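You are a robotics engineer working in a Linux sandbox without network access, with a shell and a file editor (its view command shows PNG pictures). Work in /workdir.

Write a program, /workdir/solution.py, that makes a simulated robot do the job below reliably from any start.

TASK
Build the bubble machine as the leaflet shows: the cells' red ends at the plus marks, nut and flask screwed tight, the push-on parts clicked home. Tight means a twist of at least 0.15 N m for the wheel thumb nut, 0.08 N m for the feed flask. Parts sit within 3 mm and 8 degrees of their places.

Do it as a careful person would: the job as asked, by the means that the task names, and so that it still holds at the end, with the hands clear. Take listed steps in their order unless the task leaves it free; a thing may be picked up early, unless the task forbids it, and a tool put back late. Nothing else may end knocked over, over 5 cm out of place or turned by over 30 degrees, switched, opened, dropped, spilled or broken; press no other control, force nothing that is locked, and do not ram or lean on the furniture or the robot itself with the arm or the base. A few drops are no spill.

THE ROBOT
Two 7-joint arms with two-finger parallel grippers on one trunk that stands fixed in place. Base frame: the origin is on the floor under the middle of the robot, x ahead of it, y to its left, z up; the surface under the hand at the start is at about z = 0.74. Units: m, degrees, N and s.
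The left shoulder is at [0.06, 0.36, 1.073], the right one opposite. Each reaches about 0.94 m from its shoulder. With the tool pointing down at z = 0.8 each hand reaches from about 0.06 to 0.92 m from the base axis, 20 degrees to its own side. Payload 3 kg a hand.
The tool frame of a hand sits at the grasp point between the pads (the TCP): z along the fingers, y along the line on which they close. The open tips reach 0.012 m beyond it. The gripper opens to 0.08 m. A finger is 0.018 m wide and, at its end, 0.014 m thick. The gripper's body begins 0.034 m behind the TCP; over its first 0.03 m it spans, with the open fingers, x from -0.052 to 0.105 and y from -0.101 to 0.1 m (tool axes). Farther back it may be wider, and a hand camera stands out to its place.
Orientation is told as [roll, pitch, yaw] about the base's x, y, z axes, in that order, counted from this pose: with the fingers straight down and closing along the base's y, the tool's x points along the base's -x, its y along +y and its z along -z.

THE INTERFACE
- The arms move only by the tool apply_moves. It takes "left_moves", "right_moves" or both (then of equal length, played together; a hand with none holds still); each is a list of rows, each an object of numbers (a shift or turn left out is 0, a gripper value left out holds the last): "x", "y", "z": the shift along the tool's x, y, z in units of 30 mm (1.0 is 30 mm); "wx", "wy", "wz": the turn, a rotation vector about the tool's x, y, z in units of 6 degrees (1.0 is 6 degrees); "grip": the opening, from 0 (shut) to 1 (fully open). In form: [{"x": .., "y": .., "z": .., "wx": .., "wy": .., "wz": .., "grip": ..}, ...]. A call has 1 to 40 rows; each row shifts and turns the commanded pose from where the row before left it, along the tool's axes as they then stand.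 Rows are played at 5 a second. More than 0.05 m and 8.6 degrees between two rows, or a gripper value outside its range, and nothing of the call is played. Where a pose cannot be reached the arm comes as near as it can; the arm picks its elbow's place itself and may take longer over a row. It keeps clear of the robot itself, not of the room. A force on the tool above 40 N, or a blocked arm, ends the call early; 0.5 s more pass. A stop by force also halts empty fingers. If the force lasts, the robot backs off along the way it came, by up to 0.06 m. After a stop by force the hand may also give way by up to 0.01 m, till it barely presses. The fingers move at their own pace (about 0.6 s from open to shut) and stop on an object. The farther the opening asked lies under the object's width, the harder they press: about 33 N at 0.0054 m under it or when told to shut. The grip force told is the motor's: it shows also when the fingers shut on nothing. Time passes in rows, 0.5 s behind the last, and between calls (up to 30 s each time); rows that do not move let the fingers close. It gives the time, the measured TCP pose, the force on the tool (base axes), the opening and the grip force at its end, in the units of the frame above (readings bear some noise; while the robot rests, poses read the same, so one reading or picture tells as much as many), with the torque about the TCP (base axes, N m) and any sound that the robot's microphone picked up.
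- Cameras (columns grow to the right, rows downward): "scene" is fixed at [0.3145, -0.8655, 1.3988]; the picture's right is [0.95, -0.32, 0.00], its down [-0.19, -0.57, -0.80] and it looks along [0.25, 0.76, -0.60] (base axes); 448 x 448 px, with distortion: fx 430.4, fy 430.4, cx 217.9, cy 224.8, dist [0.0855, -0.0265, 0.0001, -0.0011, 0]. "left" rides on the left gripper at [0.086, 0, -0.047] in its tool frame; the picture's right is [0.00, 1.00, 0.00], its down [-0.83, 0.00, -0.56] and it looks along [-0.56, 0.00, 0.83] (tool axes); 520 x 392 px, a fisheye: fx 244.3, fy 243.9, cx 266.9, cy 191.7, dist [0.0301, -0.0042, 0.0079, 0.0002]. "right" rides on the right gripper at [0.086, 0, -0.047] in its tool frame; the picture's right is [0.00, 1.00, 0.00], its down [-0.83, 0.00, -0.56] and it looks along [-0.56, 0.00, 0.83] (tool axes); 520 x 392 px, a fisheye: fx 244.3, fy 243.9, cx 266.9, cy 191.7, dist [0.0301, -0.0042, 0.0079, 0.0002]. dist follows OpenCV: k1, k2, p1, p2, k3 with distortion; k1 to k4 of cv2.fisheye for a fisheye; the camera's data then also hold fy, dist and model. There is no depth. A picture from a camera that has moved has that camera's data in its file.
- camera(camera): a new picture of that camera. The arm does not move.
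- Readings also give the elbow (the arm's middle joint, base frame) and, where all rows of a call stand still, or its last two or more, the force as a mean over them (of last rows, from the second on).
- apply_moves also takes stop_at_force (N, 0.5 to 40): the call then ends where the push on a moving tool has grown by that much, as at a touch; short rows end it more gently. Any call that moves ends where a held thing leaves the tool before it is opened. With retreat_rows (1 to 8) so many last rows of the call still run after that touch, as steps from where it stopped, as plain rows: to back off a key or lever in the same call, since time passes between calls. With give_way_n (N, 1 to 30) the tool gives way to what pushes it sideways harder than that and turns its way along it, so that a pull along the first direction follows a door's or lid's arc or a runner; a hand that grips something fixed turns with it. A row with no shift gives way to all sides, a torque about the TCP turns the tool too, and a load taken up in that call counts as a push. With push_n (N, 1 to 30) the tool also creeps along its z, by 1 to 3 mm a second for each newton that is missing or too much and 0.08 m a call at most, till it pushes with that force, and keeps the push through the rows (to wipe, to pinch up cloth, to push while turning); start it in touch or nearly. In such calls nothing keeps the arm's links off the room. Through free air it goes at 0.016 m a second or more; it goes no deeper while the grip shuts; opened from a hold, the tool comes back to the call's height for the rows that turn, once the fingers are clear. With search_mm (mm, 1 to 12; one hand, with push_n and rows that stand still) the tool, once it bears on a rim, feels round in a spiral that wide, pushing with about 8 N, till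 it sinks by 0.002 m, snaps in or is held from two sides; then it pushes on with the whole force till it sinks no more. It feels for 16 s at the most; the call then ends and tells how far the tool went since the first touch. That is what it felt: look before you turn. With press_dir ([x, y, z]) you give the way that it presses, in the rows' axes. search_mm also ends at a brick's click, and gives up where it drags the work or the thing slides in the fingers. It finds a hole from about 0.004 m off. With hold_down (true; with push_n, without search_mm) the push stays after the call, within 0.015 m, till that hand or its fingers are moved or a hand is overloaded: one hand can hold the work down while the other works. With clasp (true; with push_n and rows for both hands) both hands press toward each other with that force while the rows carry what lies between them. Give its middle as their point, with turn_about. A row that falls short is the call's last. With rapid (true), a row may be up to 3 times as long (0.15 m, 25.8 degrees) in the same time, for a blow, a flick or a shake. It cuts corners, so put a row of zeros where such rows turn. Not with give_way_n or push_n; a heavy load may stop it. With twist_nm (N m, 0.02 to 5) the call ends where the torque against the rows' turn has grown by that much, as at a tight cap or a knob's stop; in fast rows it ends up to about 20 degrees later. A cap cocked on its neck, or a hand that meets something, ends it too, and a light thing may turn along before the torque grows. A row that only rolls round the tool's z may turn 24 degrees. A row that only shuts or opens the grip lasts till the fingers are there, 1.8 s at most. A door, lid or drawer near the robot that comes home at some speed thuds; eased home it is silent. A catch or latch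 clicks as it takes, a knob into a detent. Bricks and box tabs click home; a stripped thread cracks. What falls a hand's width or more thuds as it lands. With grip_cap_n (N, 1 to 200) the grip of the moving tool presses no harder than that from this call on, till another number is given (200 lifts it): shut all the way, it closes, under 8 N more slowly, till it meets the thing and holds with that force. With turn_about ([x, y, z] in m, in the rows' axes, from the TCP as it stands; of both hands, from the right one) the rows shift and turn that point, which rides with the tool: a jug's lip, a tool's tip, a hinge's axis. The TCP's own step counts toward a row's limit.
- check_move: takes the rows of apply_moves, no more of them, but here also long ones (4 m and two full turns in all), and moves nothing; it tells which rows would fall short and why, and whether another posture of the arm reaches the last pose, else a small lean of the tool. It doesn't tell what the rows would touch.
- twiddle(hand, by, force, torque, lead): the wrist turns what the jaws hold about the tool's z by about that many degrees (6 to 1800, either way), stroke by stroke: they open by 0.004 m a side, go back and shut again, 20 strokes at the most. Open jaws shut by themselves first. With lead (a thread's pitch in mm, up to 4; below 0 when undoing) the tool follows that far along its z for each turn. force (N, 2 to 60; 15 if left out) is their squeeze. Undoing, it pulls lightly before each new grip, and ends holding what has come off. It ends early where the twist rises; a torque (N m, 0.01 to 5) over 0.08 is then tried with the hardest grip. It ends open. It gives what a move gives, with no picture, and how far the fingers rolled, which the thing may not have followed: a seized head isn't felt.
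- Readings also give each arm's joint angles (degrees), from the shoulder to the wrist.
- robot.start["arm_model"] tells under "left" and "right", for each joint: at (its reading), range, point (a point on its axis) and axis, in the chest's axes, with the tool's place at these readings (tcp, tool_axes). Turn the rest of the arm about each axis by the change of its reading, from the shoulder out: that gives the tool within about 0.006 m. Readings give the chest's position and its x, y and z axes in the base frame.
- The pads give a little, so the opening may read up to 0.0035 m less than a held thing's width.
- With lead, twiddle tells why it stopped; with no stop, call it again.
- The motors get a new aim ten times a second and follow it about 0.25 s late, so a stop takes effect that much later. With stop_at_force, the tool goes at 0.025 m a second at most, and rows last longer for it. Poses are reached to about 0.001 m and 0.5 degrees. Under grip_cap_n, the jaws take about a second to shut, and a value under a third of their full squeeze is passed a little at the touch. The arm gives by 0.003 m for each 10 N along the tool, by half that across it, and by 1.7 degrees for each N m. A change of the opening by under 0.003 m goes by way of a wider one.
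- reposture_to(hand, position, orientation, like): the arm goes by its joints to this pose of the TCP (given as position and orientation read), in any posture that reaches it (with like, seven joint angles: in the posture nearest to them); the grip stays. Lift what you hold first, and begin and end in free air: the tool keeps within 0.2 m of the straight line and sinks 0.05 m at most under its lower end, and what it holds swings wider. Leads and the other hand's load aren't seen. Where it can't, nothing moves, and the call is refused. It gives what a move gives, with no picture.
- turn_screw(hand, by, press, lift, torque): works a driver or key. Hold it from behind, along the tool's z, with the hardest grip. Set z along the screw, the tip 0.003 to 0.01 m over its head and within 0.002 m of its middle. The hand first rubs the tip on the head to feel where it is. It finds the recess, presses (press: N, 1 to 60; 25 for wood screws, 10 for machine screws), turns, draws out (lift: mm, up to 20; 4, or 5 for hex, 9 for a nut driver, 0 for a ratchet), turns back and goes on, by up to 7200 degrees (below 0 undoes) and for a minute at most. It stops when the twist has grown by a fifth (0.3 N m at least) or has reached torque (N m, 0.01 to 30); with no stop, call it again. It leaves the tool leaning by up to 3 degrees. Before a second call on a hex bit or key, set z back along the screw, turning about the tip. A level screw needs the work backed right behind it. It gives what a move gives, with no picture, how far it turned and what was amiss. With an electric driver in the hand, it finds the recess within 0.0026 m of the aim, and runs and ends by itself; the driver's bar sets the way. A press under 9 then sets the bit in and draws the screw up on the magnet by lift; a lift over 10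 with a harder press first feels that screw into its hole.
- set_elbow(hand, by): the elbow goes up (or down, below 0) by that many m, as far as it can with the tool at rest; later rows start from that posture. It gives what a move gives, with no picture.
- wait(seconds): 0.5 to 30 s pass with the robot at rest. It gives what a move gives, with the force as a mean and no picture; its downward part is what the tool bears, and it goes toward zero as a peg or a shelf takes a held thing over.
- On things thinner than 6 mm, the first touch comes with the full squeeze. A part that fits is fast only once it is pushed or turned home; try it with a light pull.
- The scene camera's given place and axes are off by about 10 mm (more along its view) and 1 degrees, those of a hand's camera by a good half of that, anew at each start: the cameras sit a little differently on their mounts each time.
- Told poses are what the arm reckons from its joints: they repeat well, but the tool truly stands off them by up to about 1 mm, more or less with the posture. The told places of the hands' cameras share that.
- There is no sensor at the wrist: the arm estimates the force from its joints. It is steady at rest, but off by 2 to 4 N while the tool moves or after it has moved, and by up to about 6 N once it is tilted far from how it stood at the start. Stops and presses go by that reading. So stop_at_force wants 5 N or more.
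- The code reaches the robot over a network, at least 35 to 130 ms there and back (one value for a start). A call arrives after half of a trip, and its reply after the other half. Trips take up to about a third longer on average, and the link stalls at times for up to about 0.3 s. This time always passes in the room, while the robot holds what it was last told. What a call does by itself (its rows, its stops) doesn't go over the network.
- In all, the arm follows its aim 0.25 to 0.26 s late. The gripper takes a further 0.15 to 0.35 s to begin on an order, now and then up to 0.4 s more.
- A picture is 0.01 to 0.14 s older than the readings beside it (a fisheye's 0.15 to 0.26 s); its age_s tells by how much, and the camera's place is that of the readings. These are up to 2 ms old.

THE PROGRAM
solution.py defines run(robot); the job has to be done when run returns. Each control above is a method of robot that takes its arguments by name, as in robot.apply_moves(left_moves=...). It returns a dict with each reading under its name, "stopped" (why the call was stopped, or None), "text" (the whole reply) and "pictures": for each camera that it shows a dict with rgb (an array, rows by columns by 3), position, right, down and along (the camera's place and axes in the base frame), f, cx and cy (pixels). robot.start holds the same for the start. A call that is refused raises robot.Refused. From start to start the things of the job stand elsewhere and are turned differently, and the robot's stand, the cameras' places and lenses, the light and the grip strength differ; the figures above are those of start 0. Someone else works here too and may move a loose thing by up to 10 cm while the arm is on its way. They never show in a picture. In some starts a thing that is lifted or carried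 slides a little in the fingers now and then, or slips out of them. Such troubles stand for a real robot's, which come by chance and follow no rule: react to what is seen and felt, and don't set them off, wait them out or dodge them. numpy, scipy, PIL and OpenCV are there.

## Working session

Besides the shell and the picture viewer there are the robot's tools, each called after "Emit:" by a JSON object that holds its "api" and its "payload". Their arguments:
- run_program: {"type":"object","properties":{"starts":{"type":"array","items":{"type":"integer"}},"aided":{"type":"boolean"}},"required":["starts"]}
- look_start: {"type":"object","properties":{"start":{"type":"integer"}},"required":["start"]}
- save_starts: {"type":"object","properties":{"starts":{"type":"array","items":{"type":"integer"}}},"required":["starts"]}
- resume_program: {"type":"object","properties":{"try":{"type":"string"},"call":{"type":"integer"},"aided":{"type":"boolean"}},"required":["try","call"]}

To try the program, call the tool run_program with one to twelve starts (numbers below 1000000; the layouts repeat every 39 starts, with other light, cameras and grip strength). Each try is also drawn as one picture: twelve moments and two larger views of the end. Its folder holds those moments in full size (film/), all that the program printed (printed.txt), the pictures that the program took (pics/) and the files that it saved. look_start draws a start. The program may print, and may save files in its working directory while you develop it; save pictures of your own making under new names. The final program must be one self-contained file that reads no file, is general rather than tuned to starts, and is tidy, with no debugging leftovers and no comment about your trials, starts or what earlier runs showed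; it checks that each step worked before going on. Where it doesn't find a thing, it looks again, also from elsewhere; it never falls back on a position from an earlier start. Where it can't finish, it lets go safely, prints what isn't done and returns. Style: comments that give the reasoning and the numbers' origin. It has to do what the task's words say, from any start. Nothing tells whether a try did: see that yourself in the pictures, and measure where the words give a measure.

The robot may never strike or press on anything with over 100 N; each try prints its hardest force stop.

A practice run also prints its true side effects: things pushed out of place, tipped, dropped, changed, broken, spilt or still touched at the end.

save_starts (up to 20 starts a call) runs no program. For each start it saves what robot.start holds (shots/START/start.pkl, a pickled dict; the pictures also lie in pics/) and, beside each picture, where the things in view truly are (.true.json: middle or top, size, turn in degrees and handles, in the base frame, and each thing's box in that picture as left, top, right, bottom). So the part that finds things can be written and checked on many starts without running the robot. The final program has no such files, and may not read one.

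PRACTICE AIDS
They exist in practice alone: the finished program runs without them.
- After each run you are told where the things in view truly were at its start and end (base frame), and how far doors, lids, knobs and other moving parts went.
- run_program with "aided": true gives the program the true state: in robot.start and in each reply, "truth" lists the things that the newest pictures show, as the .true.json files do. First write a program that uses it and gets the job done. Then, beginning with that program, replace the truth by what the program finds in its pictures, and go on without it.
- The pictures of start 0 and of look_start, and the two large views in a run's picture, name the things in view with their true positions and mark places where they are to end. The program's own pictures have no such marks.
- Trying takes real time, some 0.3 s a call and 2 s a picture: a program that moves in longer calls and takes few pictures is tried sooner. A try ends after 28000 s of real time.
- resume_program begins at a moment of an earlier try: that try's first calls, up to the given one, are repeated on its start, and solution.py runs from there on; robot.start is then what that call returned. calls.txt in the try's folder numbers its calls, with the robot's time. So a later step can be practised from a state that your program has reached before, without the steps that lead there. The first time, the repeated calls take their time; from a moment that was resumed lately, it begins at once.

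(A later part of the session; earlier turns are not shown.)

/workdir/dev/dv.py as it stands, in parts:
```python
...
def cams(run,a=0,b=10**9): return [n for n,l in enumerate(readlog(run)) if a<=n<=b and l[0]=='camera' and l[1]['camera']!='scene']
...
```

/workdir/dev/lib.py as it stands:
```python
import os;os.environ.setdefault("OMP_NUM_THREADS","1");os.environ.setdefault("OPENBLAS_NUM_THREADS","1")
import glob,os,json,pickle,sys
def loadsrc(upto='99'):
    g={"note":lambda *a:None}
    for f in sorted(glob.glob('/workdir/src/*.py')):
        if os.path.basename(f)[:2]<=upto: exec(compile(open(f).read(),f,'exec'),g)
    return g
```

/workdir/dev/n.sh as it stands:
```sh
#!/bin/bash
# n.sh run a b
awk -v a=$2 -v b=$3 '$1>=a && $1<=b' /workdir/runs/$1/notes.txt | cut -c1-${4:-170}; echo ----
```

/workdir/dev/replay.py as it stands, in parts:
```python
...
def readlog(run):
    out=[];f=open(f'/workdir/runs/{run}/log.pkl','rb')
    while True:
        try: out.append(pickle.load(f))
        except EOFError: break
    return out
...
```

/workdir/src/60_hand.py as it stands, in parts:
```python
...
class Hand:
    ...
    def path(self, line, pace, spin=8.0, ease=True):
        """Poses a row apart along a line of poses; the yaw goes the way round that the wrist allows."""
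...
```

View /workdir/runs/013_start57/film.png

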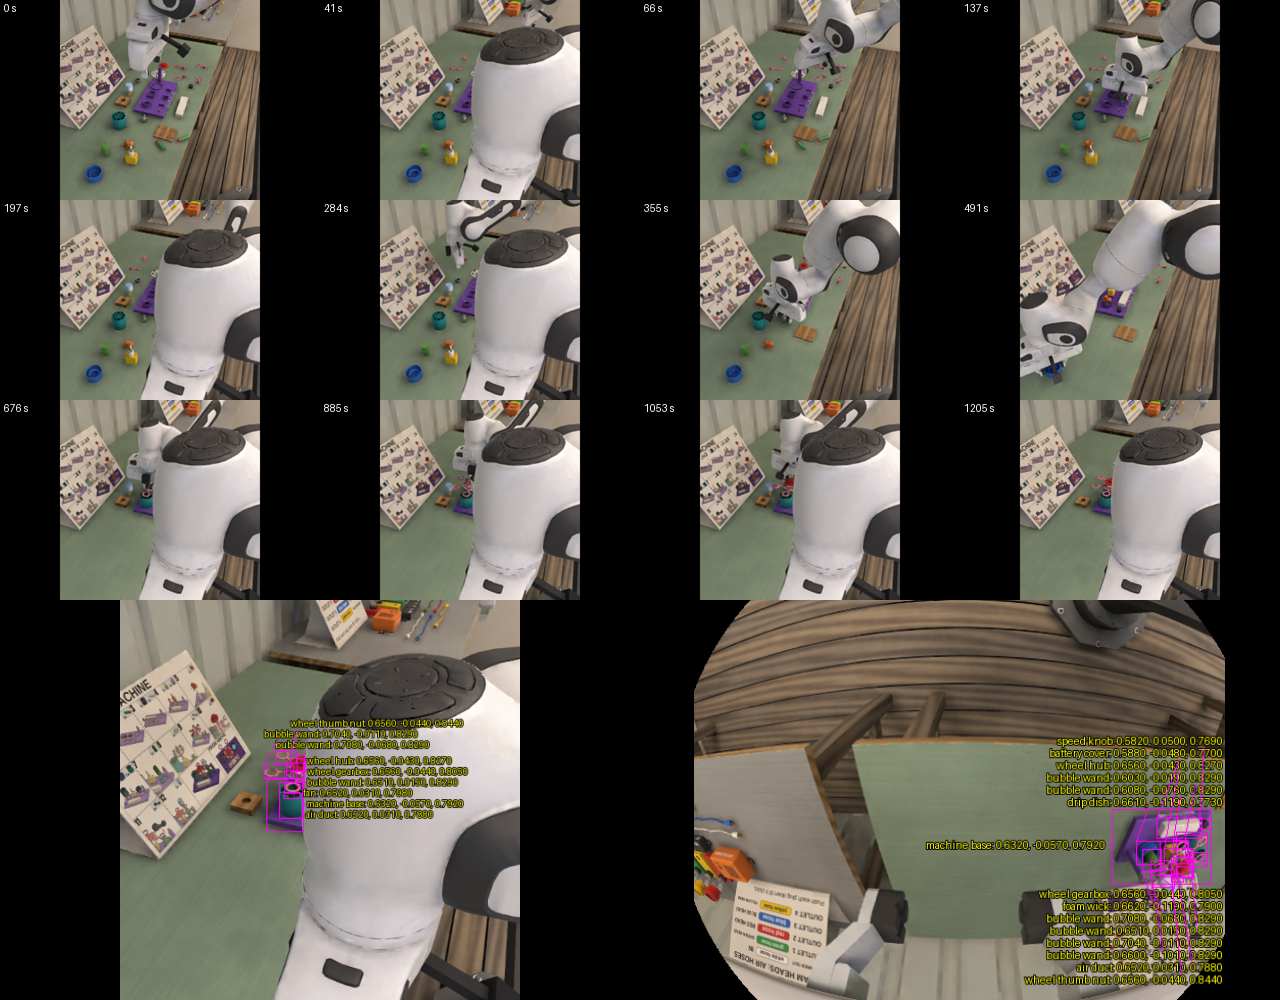

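```bash
cd /workdir; ls runs/013_start57/pics | tail -6; ls runs/013_start57/pics | wc -l; cat dev/show.py; cat dev/rec.py; for r in runs/013_*; do echo "$r snaps: $(grep -ciE 'snap|click' $r/notes.txt)"; done; dev/n.sh 013_start57 196 222 200; dev/n.sh 013_start61 50 70 200
```

```text
552_right.json
552_right.png
559_right.json
559_right.png
567_right.json
567_right.png
190
"""show.py run a b : calls a..b"""
from replay import *
def extra(r): return ' | '.join(l for l in r['text'].split('\n') if l and not l.startswith(('left_','right_','clock','chest')) and 'joints allow' not in l)
def show(run,a,b,names=()):
    lg=readlog(run)
    for n in range(a,b+1):
        name,kw,r=lg[n]
        side='left' if ('left_moves' in kw or kw.get('hand')=='left' or kw.get('camera')=='left') else 'right' if ('right_moves' in kw or kw.get('hand')=='right' or kw.get('camera')=='right') else side if n>a else 'right'
        k={x:(len(v) if x.endswith('moves') else v) for x,v in kw.items()}
        if side+'_position' in r:
            print(n,name,k,'t',r['clock'],np.round(np.array(r[side+'_position'])*1000,1),r[side+'_orientation'],'F',r[side+'_force'],'w',round(r[side+'_gripper_width']*1000,1),r[side+'_grasp_force'],extra(r)[:150])
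        else: print(n,name,k)
        if name=='camera':
            for t in r.get('truth',[]):
                if any(x in t['name'] for x in names): print('      ',t['name'],t['centre'],t['yaw'],t['tilt'])
if __name__=='__main__': show(sys.argv[1],int(sys.argv[2]),int(sys.argv[3]),sys.argv[4:])
import pickle as _pk
import random as _rnd
DEV=dict(drop=0.0,undo=False,armed=None,dropped=set(),undone=set())
class Recorder:
    """development only: logs every call and reply"""
    def __init__(s,robot):
        s._r=robot;s.Refused=robot.Refused;s.start=robot.start;s._f=open('log.pkl','wb');s._put('start',{},robot.start)
        DEV['rng']=_rnd.Random(str(robot.start['left_position'])+str(robot.start['pictures']['left']['f'])+str(DEV.get('salt')));DEV['aided']='truth' in robot.start;DEV['mode']=DEV['rng'].randrange(12)
    def _put(s,name,kw,r):
        r=dict(r)
        if r.get('pictures'): r['pictures']={c:{k:v for k,v in p.items() if k!='rgb'} for c,p in r['pictures'].items()}
        _pk.dump((name,kw,r),s._f);s._f.flush()
    def __getattr__(s,name):
        def call(**kw):
            a=DEV['armed'];hit=False
            if a and a[0].part is not a[2]: a=DEV['armed']=None
            if a and name=='apply_moves' and a[0].side+'_moves' in kw and 'push_n' not in kw:
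                key=a[0].side+'_moves';rows=[dict(r) for r in kw[key]];i=a[1];a[1]-=len(rows)
                if i<len(rows):
                    i=min(i,30);rows=(rows[:i+5]+[{} for _ in range(9)])[:i+9];rows[i]['grip']=min(1,(a[0].width+7)/80);rows[i+2]['grip']=0.
                    kw=dict(kw,**{key:rows});kw.pop('stop_at_force',None) if i==0 else 0;DEV['armed']=None;hit=True;DEV['dropped'].add(a[2])
            r=getattr(s._r,name)(**kw);Recorder.n=getattr(Recorder,"n",0)+1
            if hit and r['stopped'] and a[0].side+'_grasp_force' in r and abs(r[a[0].side+'_gripper_width']*1000-a[0].width)<1: hit=False
            if hit: r['text']+='\n(dev) the held thing left the tool';note('DROP',a[2].kind,np.array(r[a[0].side+'_position'])*1000)
            s._put(name,kw,r)
            if name=='camera': DEV['truth']=r.get('truth',[])
            return r
        return call
def arm_drop(hand):
    if hand.part not in DEV['dropped'] and DEV['rng'].random()<DEV['drop']: DEV['armed']=[hand,DEV['rng'].randrange(3,42),hand.part]
def hub_truth(hand):
    if not DEV['aided']: return ''
    hand.robot.camera(camera='scene');T={t['name']:t for t in DEV['truth']}
    return 'hub %s'%wrap(T['wheel hub']['yaw']-T['machine base']['yaw'],60) if 'wheel hub' in T and 'machine base' in T else 'hub ?'
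def dev_undo(part):
    if DEV['undo'] and part not in DEV['undone'] and DEV['mode']%4==['nut','flask'].index(part.kind): DEV['undone'].add(part);return 5
    return 1
def dev_skip(bench,step):
    kind,parent,seats=step;note('SKIP',kind)
    if not DEV['drop'] or kind in ('dish','gearbox','hub','arm'): return False
    part=min((p for p in bench.parts if p.kind==kind and p.loose),key=lambda p:p.pose is not None);n=min(seats)
    part.parent,part.number=parent,n;bench.place(part,parent.pose@seats[n]);return True
def dev_end(f):
    if DEV['undo']: f.straighten_wheel()
def _fmt(x):
    if isinstance(x,(float,np.floating)): return '%.2f'%x
    if isinstance(x,tuple): return ' '.join(map(_fmt,x))
    if isinstance(x,np.ndarray): return '['+' '.join('%.1f'%v if abs(x).max()>1.2 or len(x)!=3 else '%.2f'%v for v in x.ravel())+']'
    return str(x)
_NOTES=[]
def note(*a):
    if not _NOTES: _NOTES.append(open('notes.txt','w'))
    _NOTES[0].write('%3d '%getattr(Recorder,'n',0)+' '.join(map(_fmt,a))+'\n');_NOTES[0].flush()
def extra(r): return ' | '.join(l for l in r['text'].split('\n') if l and not l.startswith(('left_','right_','clock','chest')) and 'joints allow' not in l)
NAMES=dict(cell='battery cell',hub='wheel hub',wand='bubble wand')
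def dev_truth(kind,point):
    ts=[t for t in DEV.get('truth',[]) if t['name']==KINDS[kind].name]
    t=min(ts,key=lambda t:np.linalg.norm(np.array(t['centre'])-point),default=None)
    return None if t is None else dict(centre=np.array(t['centre']),tilt=t['tilt'],yaw=t['yaw'])
_look=Hand.look
def _look2(s):
    v=_look(s);v.n=Recorder.n;return v
Hand.look=_look2
def dev_state(bench): return [(t.kind,t.pose,t.last_seen,None if t.parent is None else t.parent.kind,t.number) for t in (bench.base,bench.leaflet,*bench.parts)]
def dev_dump(what,**kw):
    with open('state.pkl','ab') as f: _pk.dump((what,Recorder.n,kw),f)
def dev_finds(bench,thing,views,spot,finds):
    t=dev_truth(thing.kind,spot);O=bench.bodies([thing]);F=sorted(((evidence(views,thing.shape,p,O),m,p) for m,p in finds if m>.4),key=lambda f:-f[0])
    dev_dump('identify',state=dev_state(bench),index=bench.parts.index(thing),views=[v.n for v in views],spot=spot,truth=t,finds=finds)
    seen=[]
    for e,m,p in F:
        if all(np.dot(p[:3,2],q[:3,2])<.95 for q in seen) and len(seen)<3: seen.append(p);note('    find',thing.kind,e,m,carry(p,thing.shape.middle)/MM,lean_of(p))
    if t: note('    truth',t['centre']/MM,t['tilt'],t['yaw'])
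_choose=Fitter.choose_errand
def _choose2(s,*a,**k):
    dev_dump('choose',state=dev_state(s.bench),top=(s.bench.top,s.bench.inside) if not DEV.get('top') else None,failures=list(s.bench.failures));DEV['top']=1
    return _choose(s,*a,**k)
Fitter.choose_errand=_choose2
runs/013_start42 snaps: 6
runs/013_start49 snaps: 6
runs/013_start53 snaps: 6
runs/013_start55 snaps: 6
runs/013_start56 snaps: 6
runs/013_start57 snaps: 6
runs/013_start60 snaps: 6
runs/013_start61 snaps: 6
runs/013_start68 snaps: 5
runs/013_start69 snaps: 6
runs/013_start72 snaps: 6
runs/013_start77 snaps: 6
199   hover 0.90 [-0.55 0.01 0.00] 0.27
202   grip 15.00 [27.1] [-0.1 -0.2 -0.4 -1.8 -3.5 -2.8]
207   base 0.85 [0.0 -0.0 0.2 0.1 0.1 -0.2]
207   hold 0.18 0.65 0.23 [0.5 0.1 0.0 -0.2 0.1 28.6] 15.00
207 TROUBLE the fan has turned in the fingers
212   hold 0.22 0.54 3.60 [-2.0 0.2 0.6 -0.3 62.8 32.6] 15.00
213   set down [0.02 0.44 0.30]
221   locate fan 0.85 [570.0 255.2 751.8]
----
 56   search hub 0.86 [774.0 -261.3 748.9] 0.00
 56   search cover 0.83 [472.3 -8.1 750.1] 0.00
 56   search rack 0.82 [511.5 157.9 745.0] 0.00
 56   search stand 0.67 [763.8 14.4 749.0] 0.00
 56   search duct 0.79 [538.5 319.1 768.0] 0.00
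 56   search dish 0.87 [733.1 329.8 753.2] 0.00
 56   search nut 0.95 [650.6 -327.0 748.4] 0.00
 56   search gearbox 0.72 [597.8 161.4 785.7] 0.00
 56   search wick 0.91 [664.6 245.3 766.6] 0.00
 56   search flask 0.79 [732.1 -28.2 770.0] 0.00
 56   search fan 0.86 [770.1 185.1 751.8] 0.00
 56   search wand 0.87 [574.9 -474.4 746.9] 0.00
 56   search wand 0.84 [734.1 -393.8 746.9] 0.00
 56   search wand 0.86 [525.0 -364.6 746.9] 0.00
 56   search wand 0.91 [507.6 -235.4 746.9] 0.00
 56   search wand 0.85 [483.8 -126.6 746.9] 0.00
 56   search wand 0.81 [457.7 -469.9 746.9] 0.00
 56   search cell 0.82 [518.0 202.7 750.8] 98.82
 56   search cell 0.71 [481.3 125.3 752.8] 90.00
 56   search arm 0.77 [764.5 -146.4 748.0] 0.00
 56   search knob 0.71 [423.1 -189.8 749.0] 0.00
 56   search motor 0.64 [716.0 119.6 759.2] 0.00
 56 cell RELAY left 3.04 2.67 72 64 [481.3 128.1 761.8] [597.6 448.6 755.8] 15.00 15.00 50 90.00 90.00
 60   hover 0.84 [-0.31 0.47 0.00] 0.85
 63   grip 0.00 [27.3] [-0.1 0.1 -0.9 1.1 -1.7 -4.0]
 64 TROUBLE the fingers didn't close on the battery cell
 69   gone cell -0.60
----
```

```bash
cd /workdir; dev/n.sh 013_start68 140 215 180; grep -iE 'snap|click' runs/013_start68/notes.txt | cut -c1-160; dev/n.sh 013_start61 64 120 200; dev/n.sh 013_start57 207 250 180; cd dev; python show.py 013_start61 56 68 | cut -c1-260
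```

```text
140   grip 21.10 [26.1] [0.5 -0.2 -0.1 -1.7 -1.7 1.4]
145   base 0.78 [0.6 -0.4 0.1 0.1 0.3 -1.7]
145   hold 0.99 0.16 -0.12 [-0.2 0.1 0.0 -0.2 0.0 0.0] 21.10
147     [-0.31 -0.41 -0.62] [-0.7 -0.6 1.3] heard: snap | stopped in row 6 (left hand): the force on the tool chan
151   base 0.89 [-0.0 -0.2 0.0 -0.2 -0.1 -0.2]
151   seated knob 0.91 [-0.20 -0.05 -0.62] 0.09
151 cover mount right 1.28 3.61 53.60 45.60 [354.2 -16.0 756.0] [442.9 40.7 776.6] 0.00 0.01 31.60 0.00 0.00
156   hover 0.92 [-0.38 -0.35 0.00] 0.06
159   grip 31.30 [25.7] [0.1 0.1 0.4 -5.2 -0.0 3.5]
160 TROUBLE the battery cover slipped out of the fingers
168   locate cover 0.80 [353.2 -14.9 750.1]
180     find cover 469.72 0.88 [353.0 -15.2 750.1] 0.00
180     find cover 31.90 0.91 [353.0 -15.2 750.1] 180.00
180     find cover -119.40 0.54 [346.9 -16.1 756.7] 93.22
180 cover mount left 1.21 3.61 53.60 45.60 [353.0 -15.2 756.0] [442.9 40.7 776.6] 0.00 0.01 31.60 0.00 0.00
182   elbow right -0.26 -0.05 0.30
186   hover 0.91 [0.55 -0.27 0.00] 0.34
189   grip 31.30 [25.6] [-0.3 -0.0 -0.1 1.7 -1.7 1.8]
194   base 0.99 [3.0 1.1 -0.5 0.2 0.2 7.5]
194   hold 0.93 0.28 -0.03 [0.3 0.1 0.1 0.3 -2.0 -1.5] 31.30
196     [0.2 0.1 11.6] [-1.0 -1.3 4.3] stopped in row 4 (left hand): the force on the tool changed by as much
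197     [-0.2 -0.6 7.0] [-2.3 -1.1 7.3] 
198     [-0.7 3.5 -0.2] [0.6 -0.4 2.7] the left tool went since the first touch: [-0.0003, 0.0042, -0.0069] |
202   base 0.83 [-2.7 -0.6 0.3 -0.2 -0.5 -5.1]
202   seated cover 0.99 [-0.29 0.48 0.03] 0.13
202 arm RELAY right 2.57 3.30 51 43 [658.2 -183.0 755.0] [710.6 -434.8 755.0] 0.00 0.00 29 0.00 0.00
207   hover 0.67 [-0.02 -0.63 0.00] 0.23
210   grip 28.60 [26.0] [0.2 0.1 -0.2 -1.7 1.7 -2.6]
214   hold 0.87 -0.50 -0.55 [0.4 0.2 -0.5 1.0 -5.5 5.8] 28.60
215   set down [-0.15 0.22 0.48]
----
147     [-0.31 -0.41 -0.62] [-0.7 -0.6 1.3] heard: snap | stopped in row 6 (left hand): the force on the tool chan
251     [-0.11 0.04 0.18] [-1.1 2.2 7.4] heard: snap
270     [-0.62 -0.26 0.32] [-3.7 -0.4 7.0] heard: snap
306     [-0.02 0.24 0.56] [-0.8 -0.9 3.7] heard: snap | stopped in row 14 (left hand): the force on the tool cha
561     [0.04 -0.33 -0.79] [1.0 -1.5 1.0] heard: snap | stopped in row 6 (right hand): the force on the tool cha
 64 TROUBLE the fingers didn't close on the battery cell
 69   gone cell -0.60
 72   locate cell 0.85 [447.6 264.8 746.8]
 84     find cell 210.98 0.60 [447.7 265.2 746.8] 90.00
 84     find cell 67.86 0.58 [439.8 256.9 746.8] 90.00
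 84 cell mount left 1.44 1.52 35.60 27.60 [447.7 265.2 753.3] [572.2 -2.6 774.0] 0.00 0.00 13.60 90.00 90.00
 88   hover 0.71 [0.23 0.31 0.00] 0.11
 91   grip 13.10 [27.4] [0.0 1.0 0.2 -1.7 3.5 -2.7]
 96   base 0.78 [-1.3 0.5 0.3 0.1 -0.3 2.6]
 96   hold 0.73 -0.65 -0.95 [0.1 0.1 -0.2 0.0 -5.3 10.4] 13.10
 98     [-0.2 -1.5 -0.3] [-0.9 -2.5 1.3] stopped in row 6 (left hand): the force on the tool changed by as much
102   base 0.78 [-0.0 -0.4 0.1 -0.1 0.2 -1.7]
102   seated cell 0.88 [-0.44 0.27 1.08] 0.80
108   locate cell 0.81 [475.5 63.7 746.8]
120     find cell 163.98 0.84 [475.6 63.3 746.8] 90.00
120     find cell -28.74 0.43 [483.9 63.1 746.8] 90.00
120   neighbour cover 0.93 [-0.29 -0.96 0.00] 0.05
120 cover RELAY left 1.75 4.90 54 46 [472.0 -9.0 759.1] [555.0 465.0 759.1] 0.00 0.00 32 0.00 0.00
----
207   base 0.85 [0.0 -0.0 0.2 0.1 0.1 -0.2]
207   hold 0.18 0.65 0.23 [0.5 0.1 0.0 -0.2 0.1 28.6] 15.00
207 TROUBLE the fan has turned in the fingers
212   hold 0.22 0.54 3.60 [-2.0 0.2 0.6 -0.3 62.8 32.6] 15.00
213   set down [0.02 0.44 0.30]
221   locate fan 0.85 [570.0 255.2 751.8]
233     find fan 219.64 0.84 [569.9 255.7 751.8] 0.00
233 fan mount left 0.35 0.64 37.40 29.40 [569.8 255.5 765.5] [650.9 32.1 811.6] 0.00 0.01 15.40 0.00 0.00
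237   hover 0.88 [-0.43 -0.36 0.00] 0.01
240   grip 15.00 [27.5] [-0.2 -0.2 -0.2 3.5 1.8 3.8]
245   base 0.90 [-0.2 0.5 -0.2 0.1 0.0 -0.1]
245   hold 0.86 -0.02 -0.39 [-0.0 -0.0 -0.1 -0.3 -1.0 -10.2] 15.00
247     [-0.2 0.1 4.8] [-0.70 -0.10 0.30] heard: snap | stopped in row 5 (left hand): the force on the tool chan
----
56 camera {'camera': 'left'}
57 apply_moves {'left_moves': 14} t 122.3 [480.6 116.3 935.9] [0.2, 15.0, -90.1] F [-1.8, 1.2, 0.4] w 72.0 0.0 
58 apply_moves {'left_moves': 9, 'stop_at_force': 10.5} t 128.2 [481.1 116.8 805.6] [0.2, 14.9, -90.0] F [-1.4, 0.2, 1.0] w 72.0 0.1 
59 wait {'seconds': 0.5} t 129.3 [481.1 116.7 805.6] [0.2, 14.9, -90.0] F [-0.8, 0.7, 0.9] w 72.0 0.1 
60 camera {'camera': 'left'}
61 apply_moves {'left_moves': 5} t 131.3 [481.2 119.6 795.2] [-0.3, 14.8, -89.6] F [-1.2, -0.6, 1.3] w 72.0 0.1 
62 apply_moves {'left_moves': 9, 'stop_at_force': 7.0} t 133.7 [481.1 128.5 762.3] [0.2, 15.0, -89.0] F [-1.2, -0.3, 3.2] w 72.0 0.0 
63 apply_moves {'left_moves': 1, 'grip_cap_n': 30.0} t 136.3 [481.1 128.3 762.6] [0.0, 14.9, -89.0] F [-1.1, 0.1, 1.4] w 0.0 27.3 
64 apply_moves {'left_moves': 1} t 137.7 [481.1 128.3 762.2] [0.1, 14.9, -89.0] F [-0.4, 0.5, 1.7] w 71.4 0.1 
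65 wait {'seconds': 1.0} t 139.3 [481.1 128.3 762.2] [0.1, 14.9, -89.0] F [-0.6, 0.4, 1.9] w 71.4 0.0 
66 apply_moves {'left_moves': 5} t 140.9 [480.9 116.2 805.7] [0.1, 14.9, -89.0] F [-1.2, 0.1, 1.0] w 71.4 0.0 
67 apply_moves {'left_moves': 15} t 144.5 [498.2 151.3 942.9] [-0.2, 0.1, -124.2] F [-1.1, -0.2, 0.5] w 79.4 0.0 
68 wait {'seconds': 0.5} t 145.6 [498.1 151.2 942.8] [-0.3, 0.1, -124.2] F [-1.1, 0.0, 0.6] w 79.4 0.0 
```

```bash
cd /workdir; cat > dev/mont.py <<'E'
"""mont.py out cols file... : montage"""
import sys,cv2,numpy as np
out,cols,*fs=sys.argv[1:];cols=int(cols)
ims=[]
for f in fs:
    im=cv2.imread(f);im=cv2.resize(im,(520,392))
    cv2.putText(im,f.split('runs/')[-1].replace('/pics',''),(4,16),0,.55,(0,255,255),2);ims.append(im)
while len(ims)%cols: ims.append(np.zeros_like(ims[0]))
cv2.imwrite(out,np.vstack([np.hstack(ims[i:i+cols]) for i in range(0,len(ims),cols)]))
E
ls runs/013_start61/pics | grep png | sed -n 18,32p | tr '\n' ' '; ls runs/013_start57/pics | grep -E '^(19|20|21|22|23).*png' | tr '\n' ' '
```

```text
061_left.png 065_left.png 068_left.png 074_left.png 085_left.png 088_left.png 093_left.png 098_left.png 102_left.png 107_left.png 116_left.png 123_left.png 126_left.png 130_left.png 134_left.png 193_left.png 202_left.png 208_left.png 212_left.png 221_left.png 227_left.png 232_left.png 
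```

```bash
cd /workdir/dev; python show.py 013_start68 196 199 | cut -c1-400; python - <<'E'
from replay import *
lg=readlog('013_start68'); print(lg[198][2]['text'][-400:])
E
cd ..; python dev/mont.py v/a.png 3 runs/013_start57/pics/{193,202,227,232}_left.png runs/013_start61/pics/{061,065}_left.png
```

```text
196 apply_moves {'left_moves': 7, 'stop_at_force': 7.0} t 411.6 [443.7  36.8 787.9] [0.0, 0.0, -94.2] F [-1.0, -1.3, 4.3] w 31.3 25.9 stopped in row 4 (left hand): the force on the tool changed by as much as was asked; the commanded pose now lies on the row's line, as far along as th
197 apply_moves {'left_moves': 5, 'push_n': 14, 'press_dir': [-7.568315207308734e-20, 1.0488061459628917e-19, 1.0]} t 413.2 [443.3  36.1 783.3] [0.1, 0.4, -94.1] F [-2.3, -1.1, 7.3] w 31.3 25.9 
198 apply_moves {'left_moves': 5, 'push_n': 14, 'press_dir': [-0.0069812602979615525, -0.0017452858334771775, 0.9999741076557991], 'search_mm': 3} t 418.3 [442.8  40.2 776.1] [0.2, -3.8, -94.0] F [0.6, -0.4, 2.7] w 31.3 25.5 the left tool went since the first touch: [-0.0003, 0.0042, -0.0069] | heard: snap | stopped in row 5 (left hand): it sank and bears again, or is held
199 apply_moves {'left_moves': 1} t 419.3 [442.8  40.2 776. ] [0.1, -3.8, -94.0] F [0.7, 0.2, 2.7] w 45.3 0.1 
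2, -0.3429, 1.3811]
left joints allow a turn about the tool's z of: [200.0, -220.0]
the left tool went since the first touch: [-0.0003, 0.0042, -0.0069]
chest position: [-0.0, -0.0001, 1.0731]
chest axes: [[1.0, 0.0, 0.0], [0.0, 1.0, 0.0001], [0.0, -0.0001, 1.0]]
heard: snap
stopped in row 5 (left hand): it sank and bears again, or is held from two sides; the commanded pose is now the measured one
```

View /workdir/v/a.png

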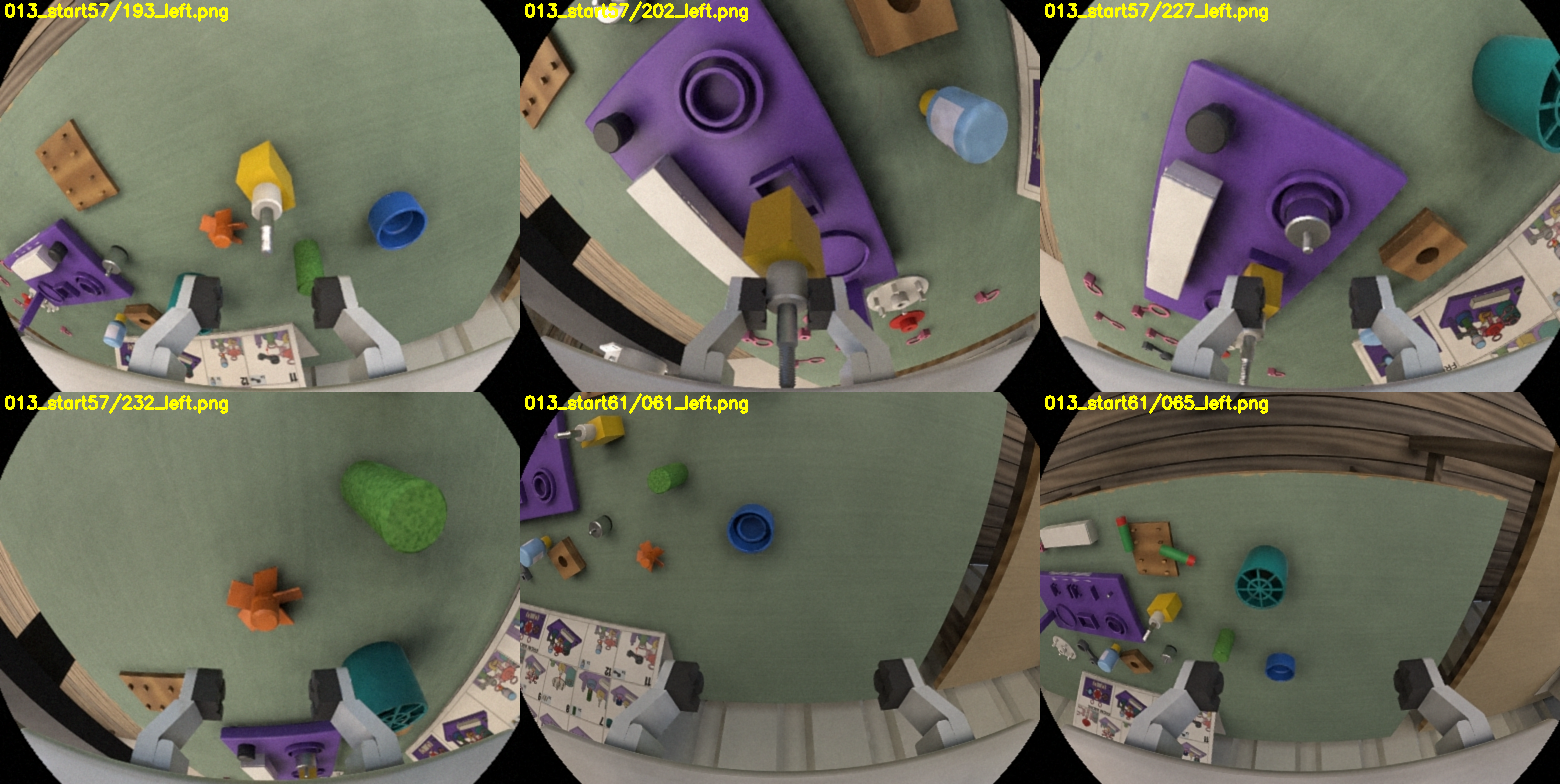

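```bash
cd /workdir; cat dev/replay.py | head -40; cat > dev/pick.py <<'E'
"""pick.py batch what : list the picture taken at the last 'seated <what>' note of each run"""
import sys,glob,os,re
from replay import readlog
batch,what=sys.argv[1:3]
for d in sorted(glob.glob(f'/workdir/runs/{batch}_*')):
    lg=readlog(os.path.basename(d));cams=[i for i,c in enumerate(lg) if c[0]=='camera']
    pics=sorted(f for f in glob.glob(d+'/pics/*.png') if not os.path.basename(f).startswith('000'))
    n=[int(l.split()[0]) for l in open(d+'/notes.txt') if 'seated '+what in l][-1]
    assert len(cams)==len(pics),(len(cams),len(pics))
    print(pics[cams.index(n)])
E
cd dev; python mont.py ../v/a.png 4 $(python pick.py 013 flask); python mont.py ../v/b.png 4 $(python pick.py 013 cell)
```

```text
"""replay.py run [run...]: runs the run's own solution.py against its log, and keeps every fit in fits.pkl"""
from lib import *
import numpy as np,cv2
cv2.setNumThreads(1)
def readlog(run):
    out=[];f=open(f'/workdir/runs/{run}/log.pkl','rb')
    while True:
        try: out.append(pickle.load(f))
        except EOFError: break
    return out
import functools
@functools.cache
def picfiles(run):
    out={};lg=readlog(run)
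    for c in ('left','right','scene'):
        out.update(zip([(n,c) for n,l in enumerate(lg) if c in (l[2].get('pictures') or {})],sorted(glob.glob(f'/workdir/runs/{run}/pics/*_{c}.png'),key=lambda f:int(os.path.basename(f).split('_')[0]))))
    return out
class End(BaseException): pass
class Replay:
    class Refused(Exception): pass
    def __init__(s,run):
        s.run=run;s.log=readlog(run);s.n=0;s.start=s.reply(0)
    def reply(s,n):
        r=dict(s.log[n][2])
        if r.get('pictures'):
            r['pictures']={c:dict(p,rgb=cv2.imread(picfiles(s.run)[n,c])[:,:,::-1].copy(),n=n,side=c) for c,p in r['pictures'].items()}
        return r
    def __getattr__(s,name):
        def call(**kw):
            s.n+=1
            if s.n>=len(s.log) or s.log[s.n][0]!=name: raise End(f'{s.n} {name}')
            return s.reply(s.n)
        return call
def replay(run):
    g={};exec(compile(open(f'/workdir/runs/{run}/solution.py').read(),'solution.py','exec'),g)
    R=Replay(run);g['Recorder']=lambda r:r;g['note']=lambda *a:None;out=[];fit=g['fit'];init=g['View'].__init__
    def vinit(s,p,*a): init(s,p,*a);s.n=p['n'];s.side=p['side']
    g['View'].__init__=vinit;names={id(v):k for k,v in g['SHAPES'].items()}
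    def myfit(views,shape,pose,*a,**k):
        r=fit(views,shape,pose,*a,**k);others=k.get('others',a[1] if len(a)>1 else ())
```

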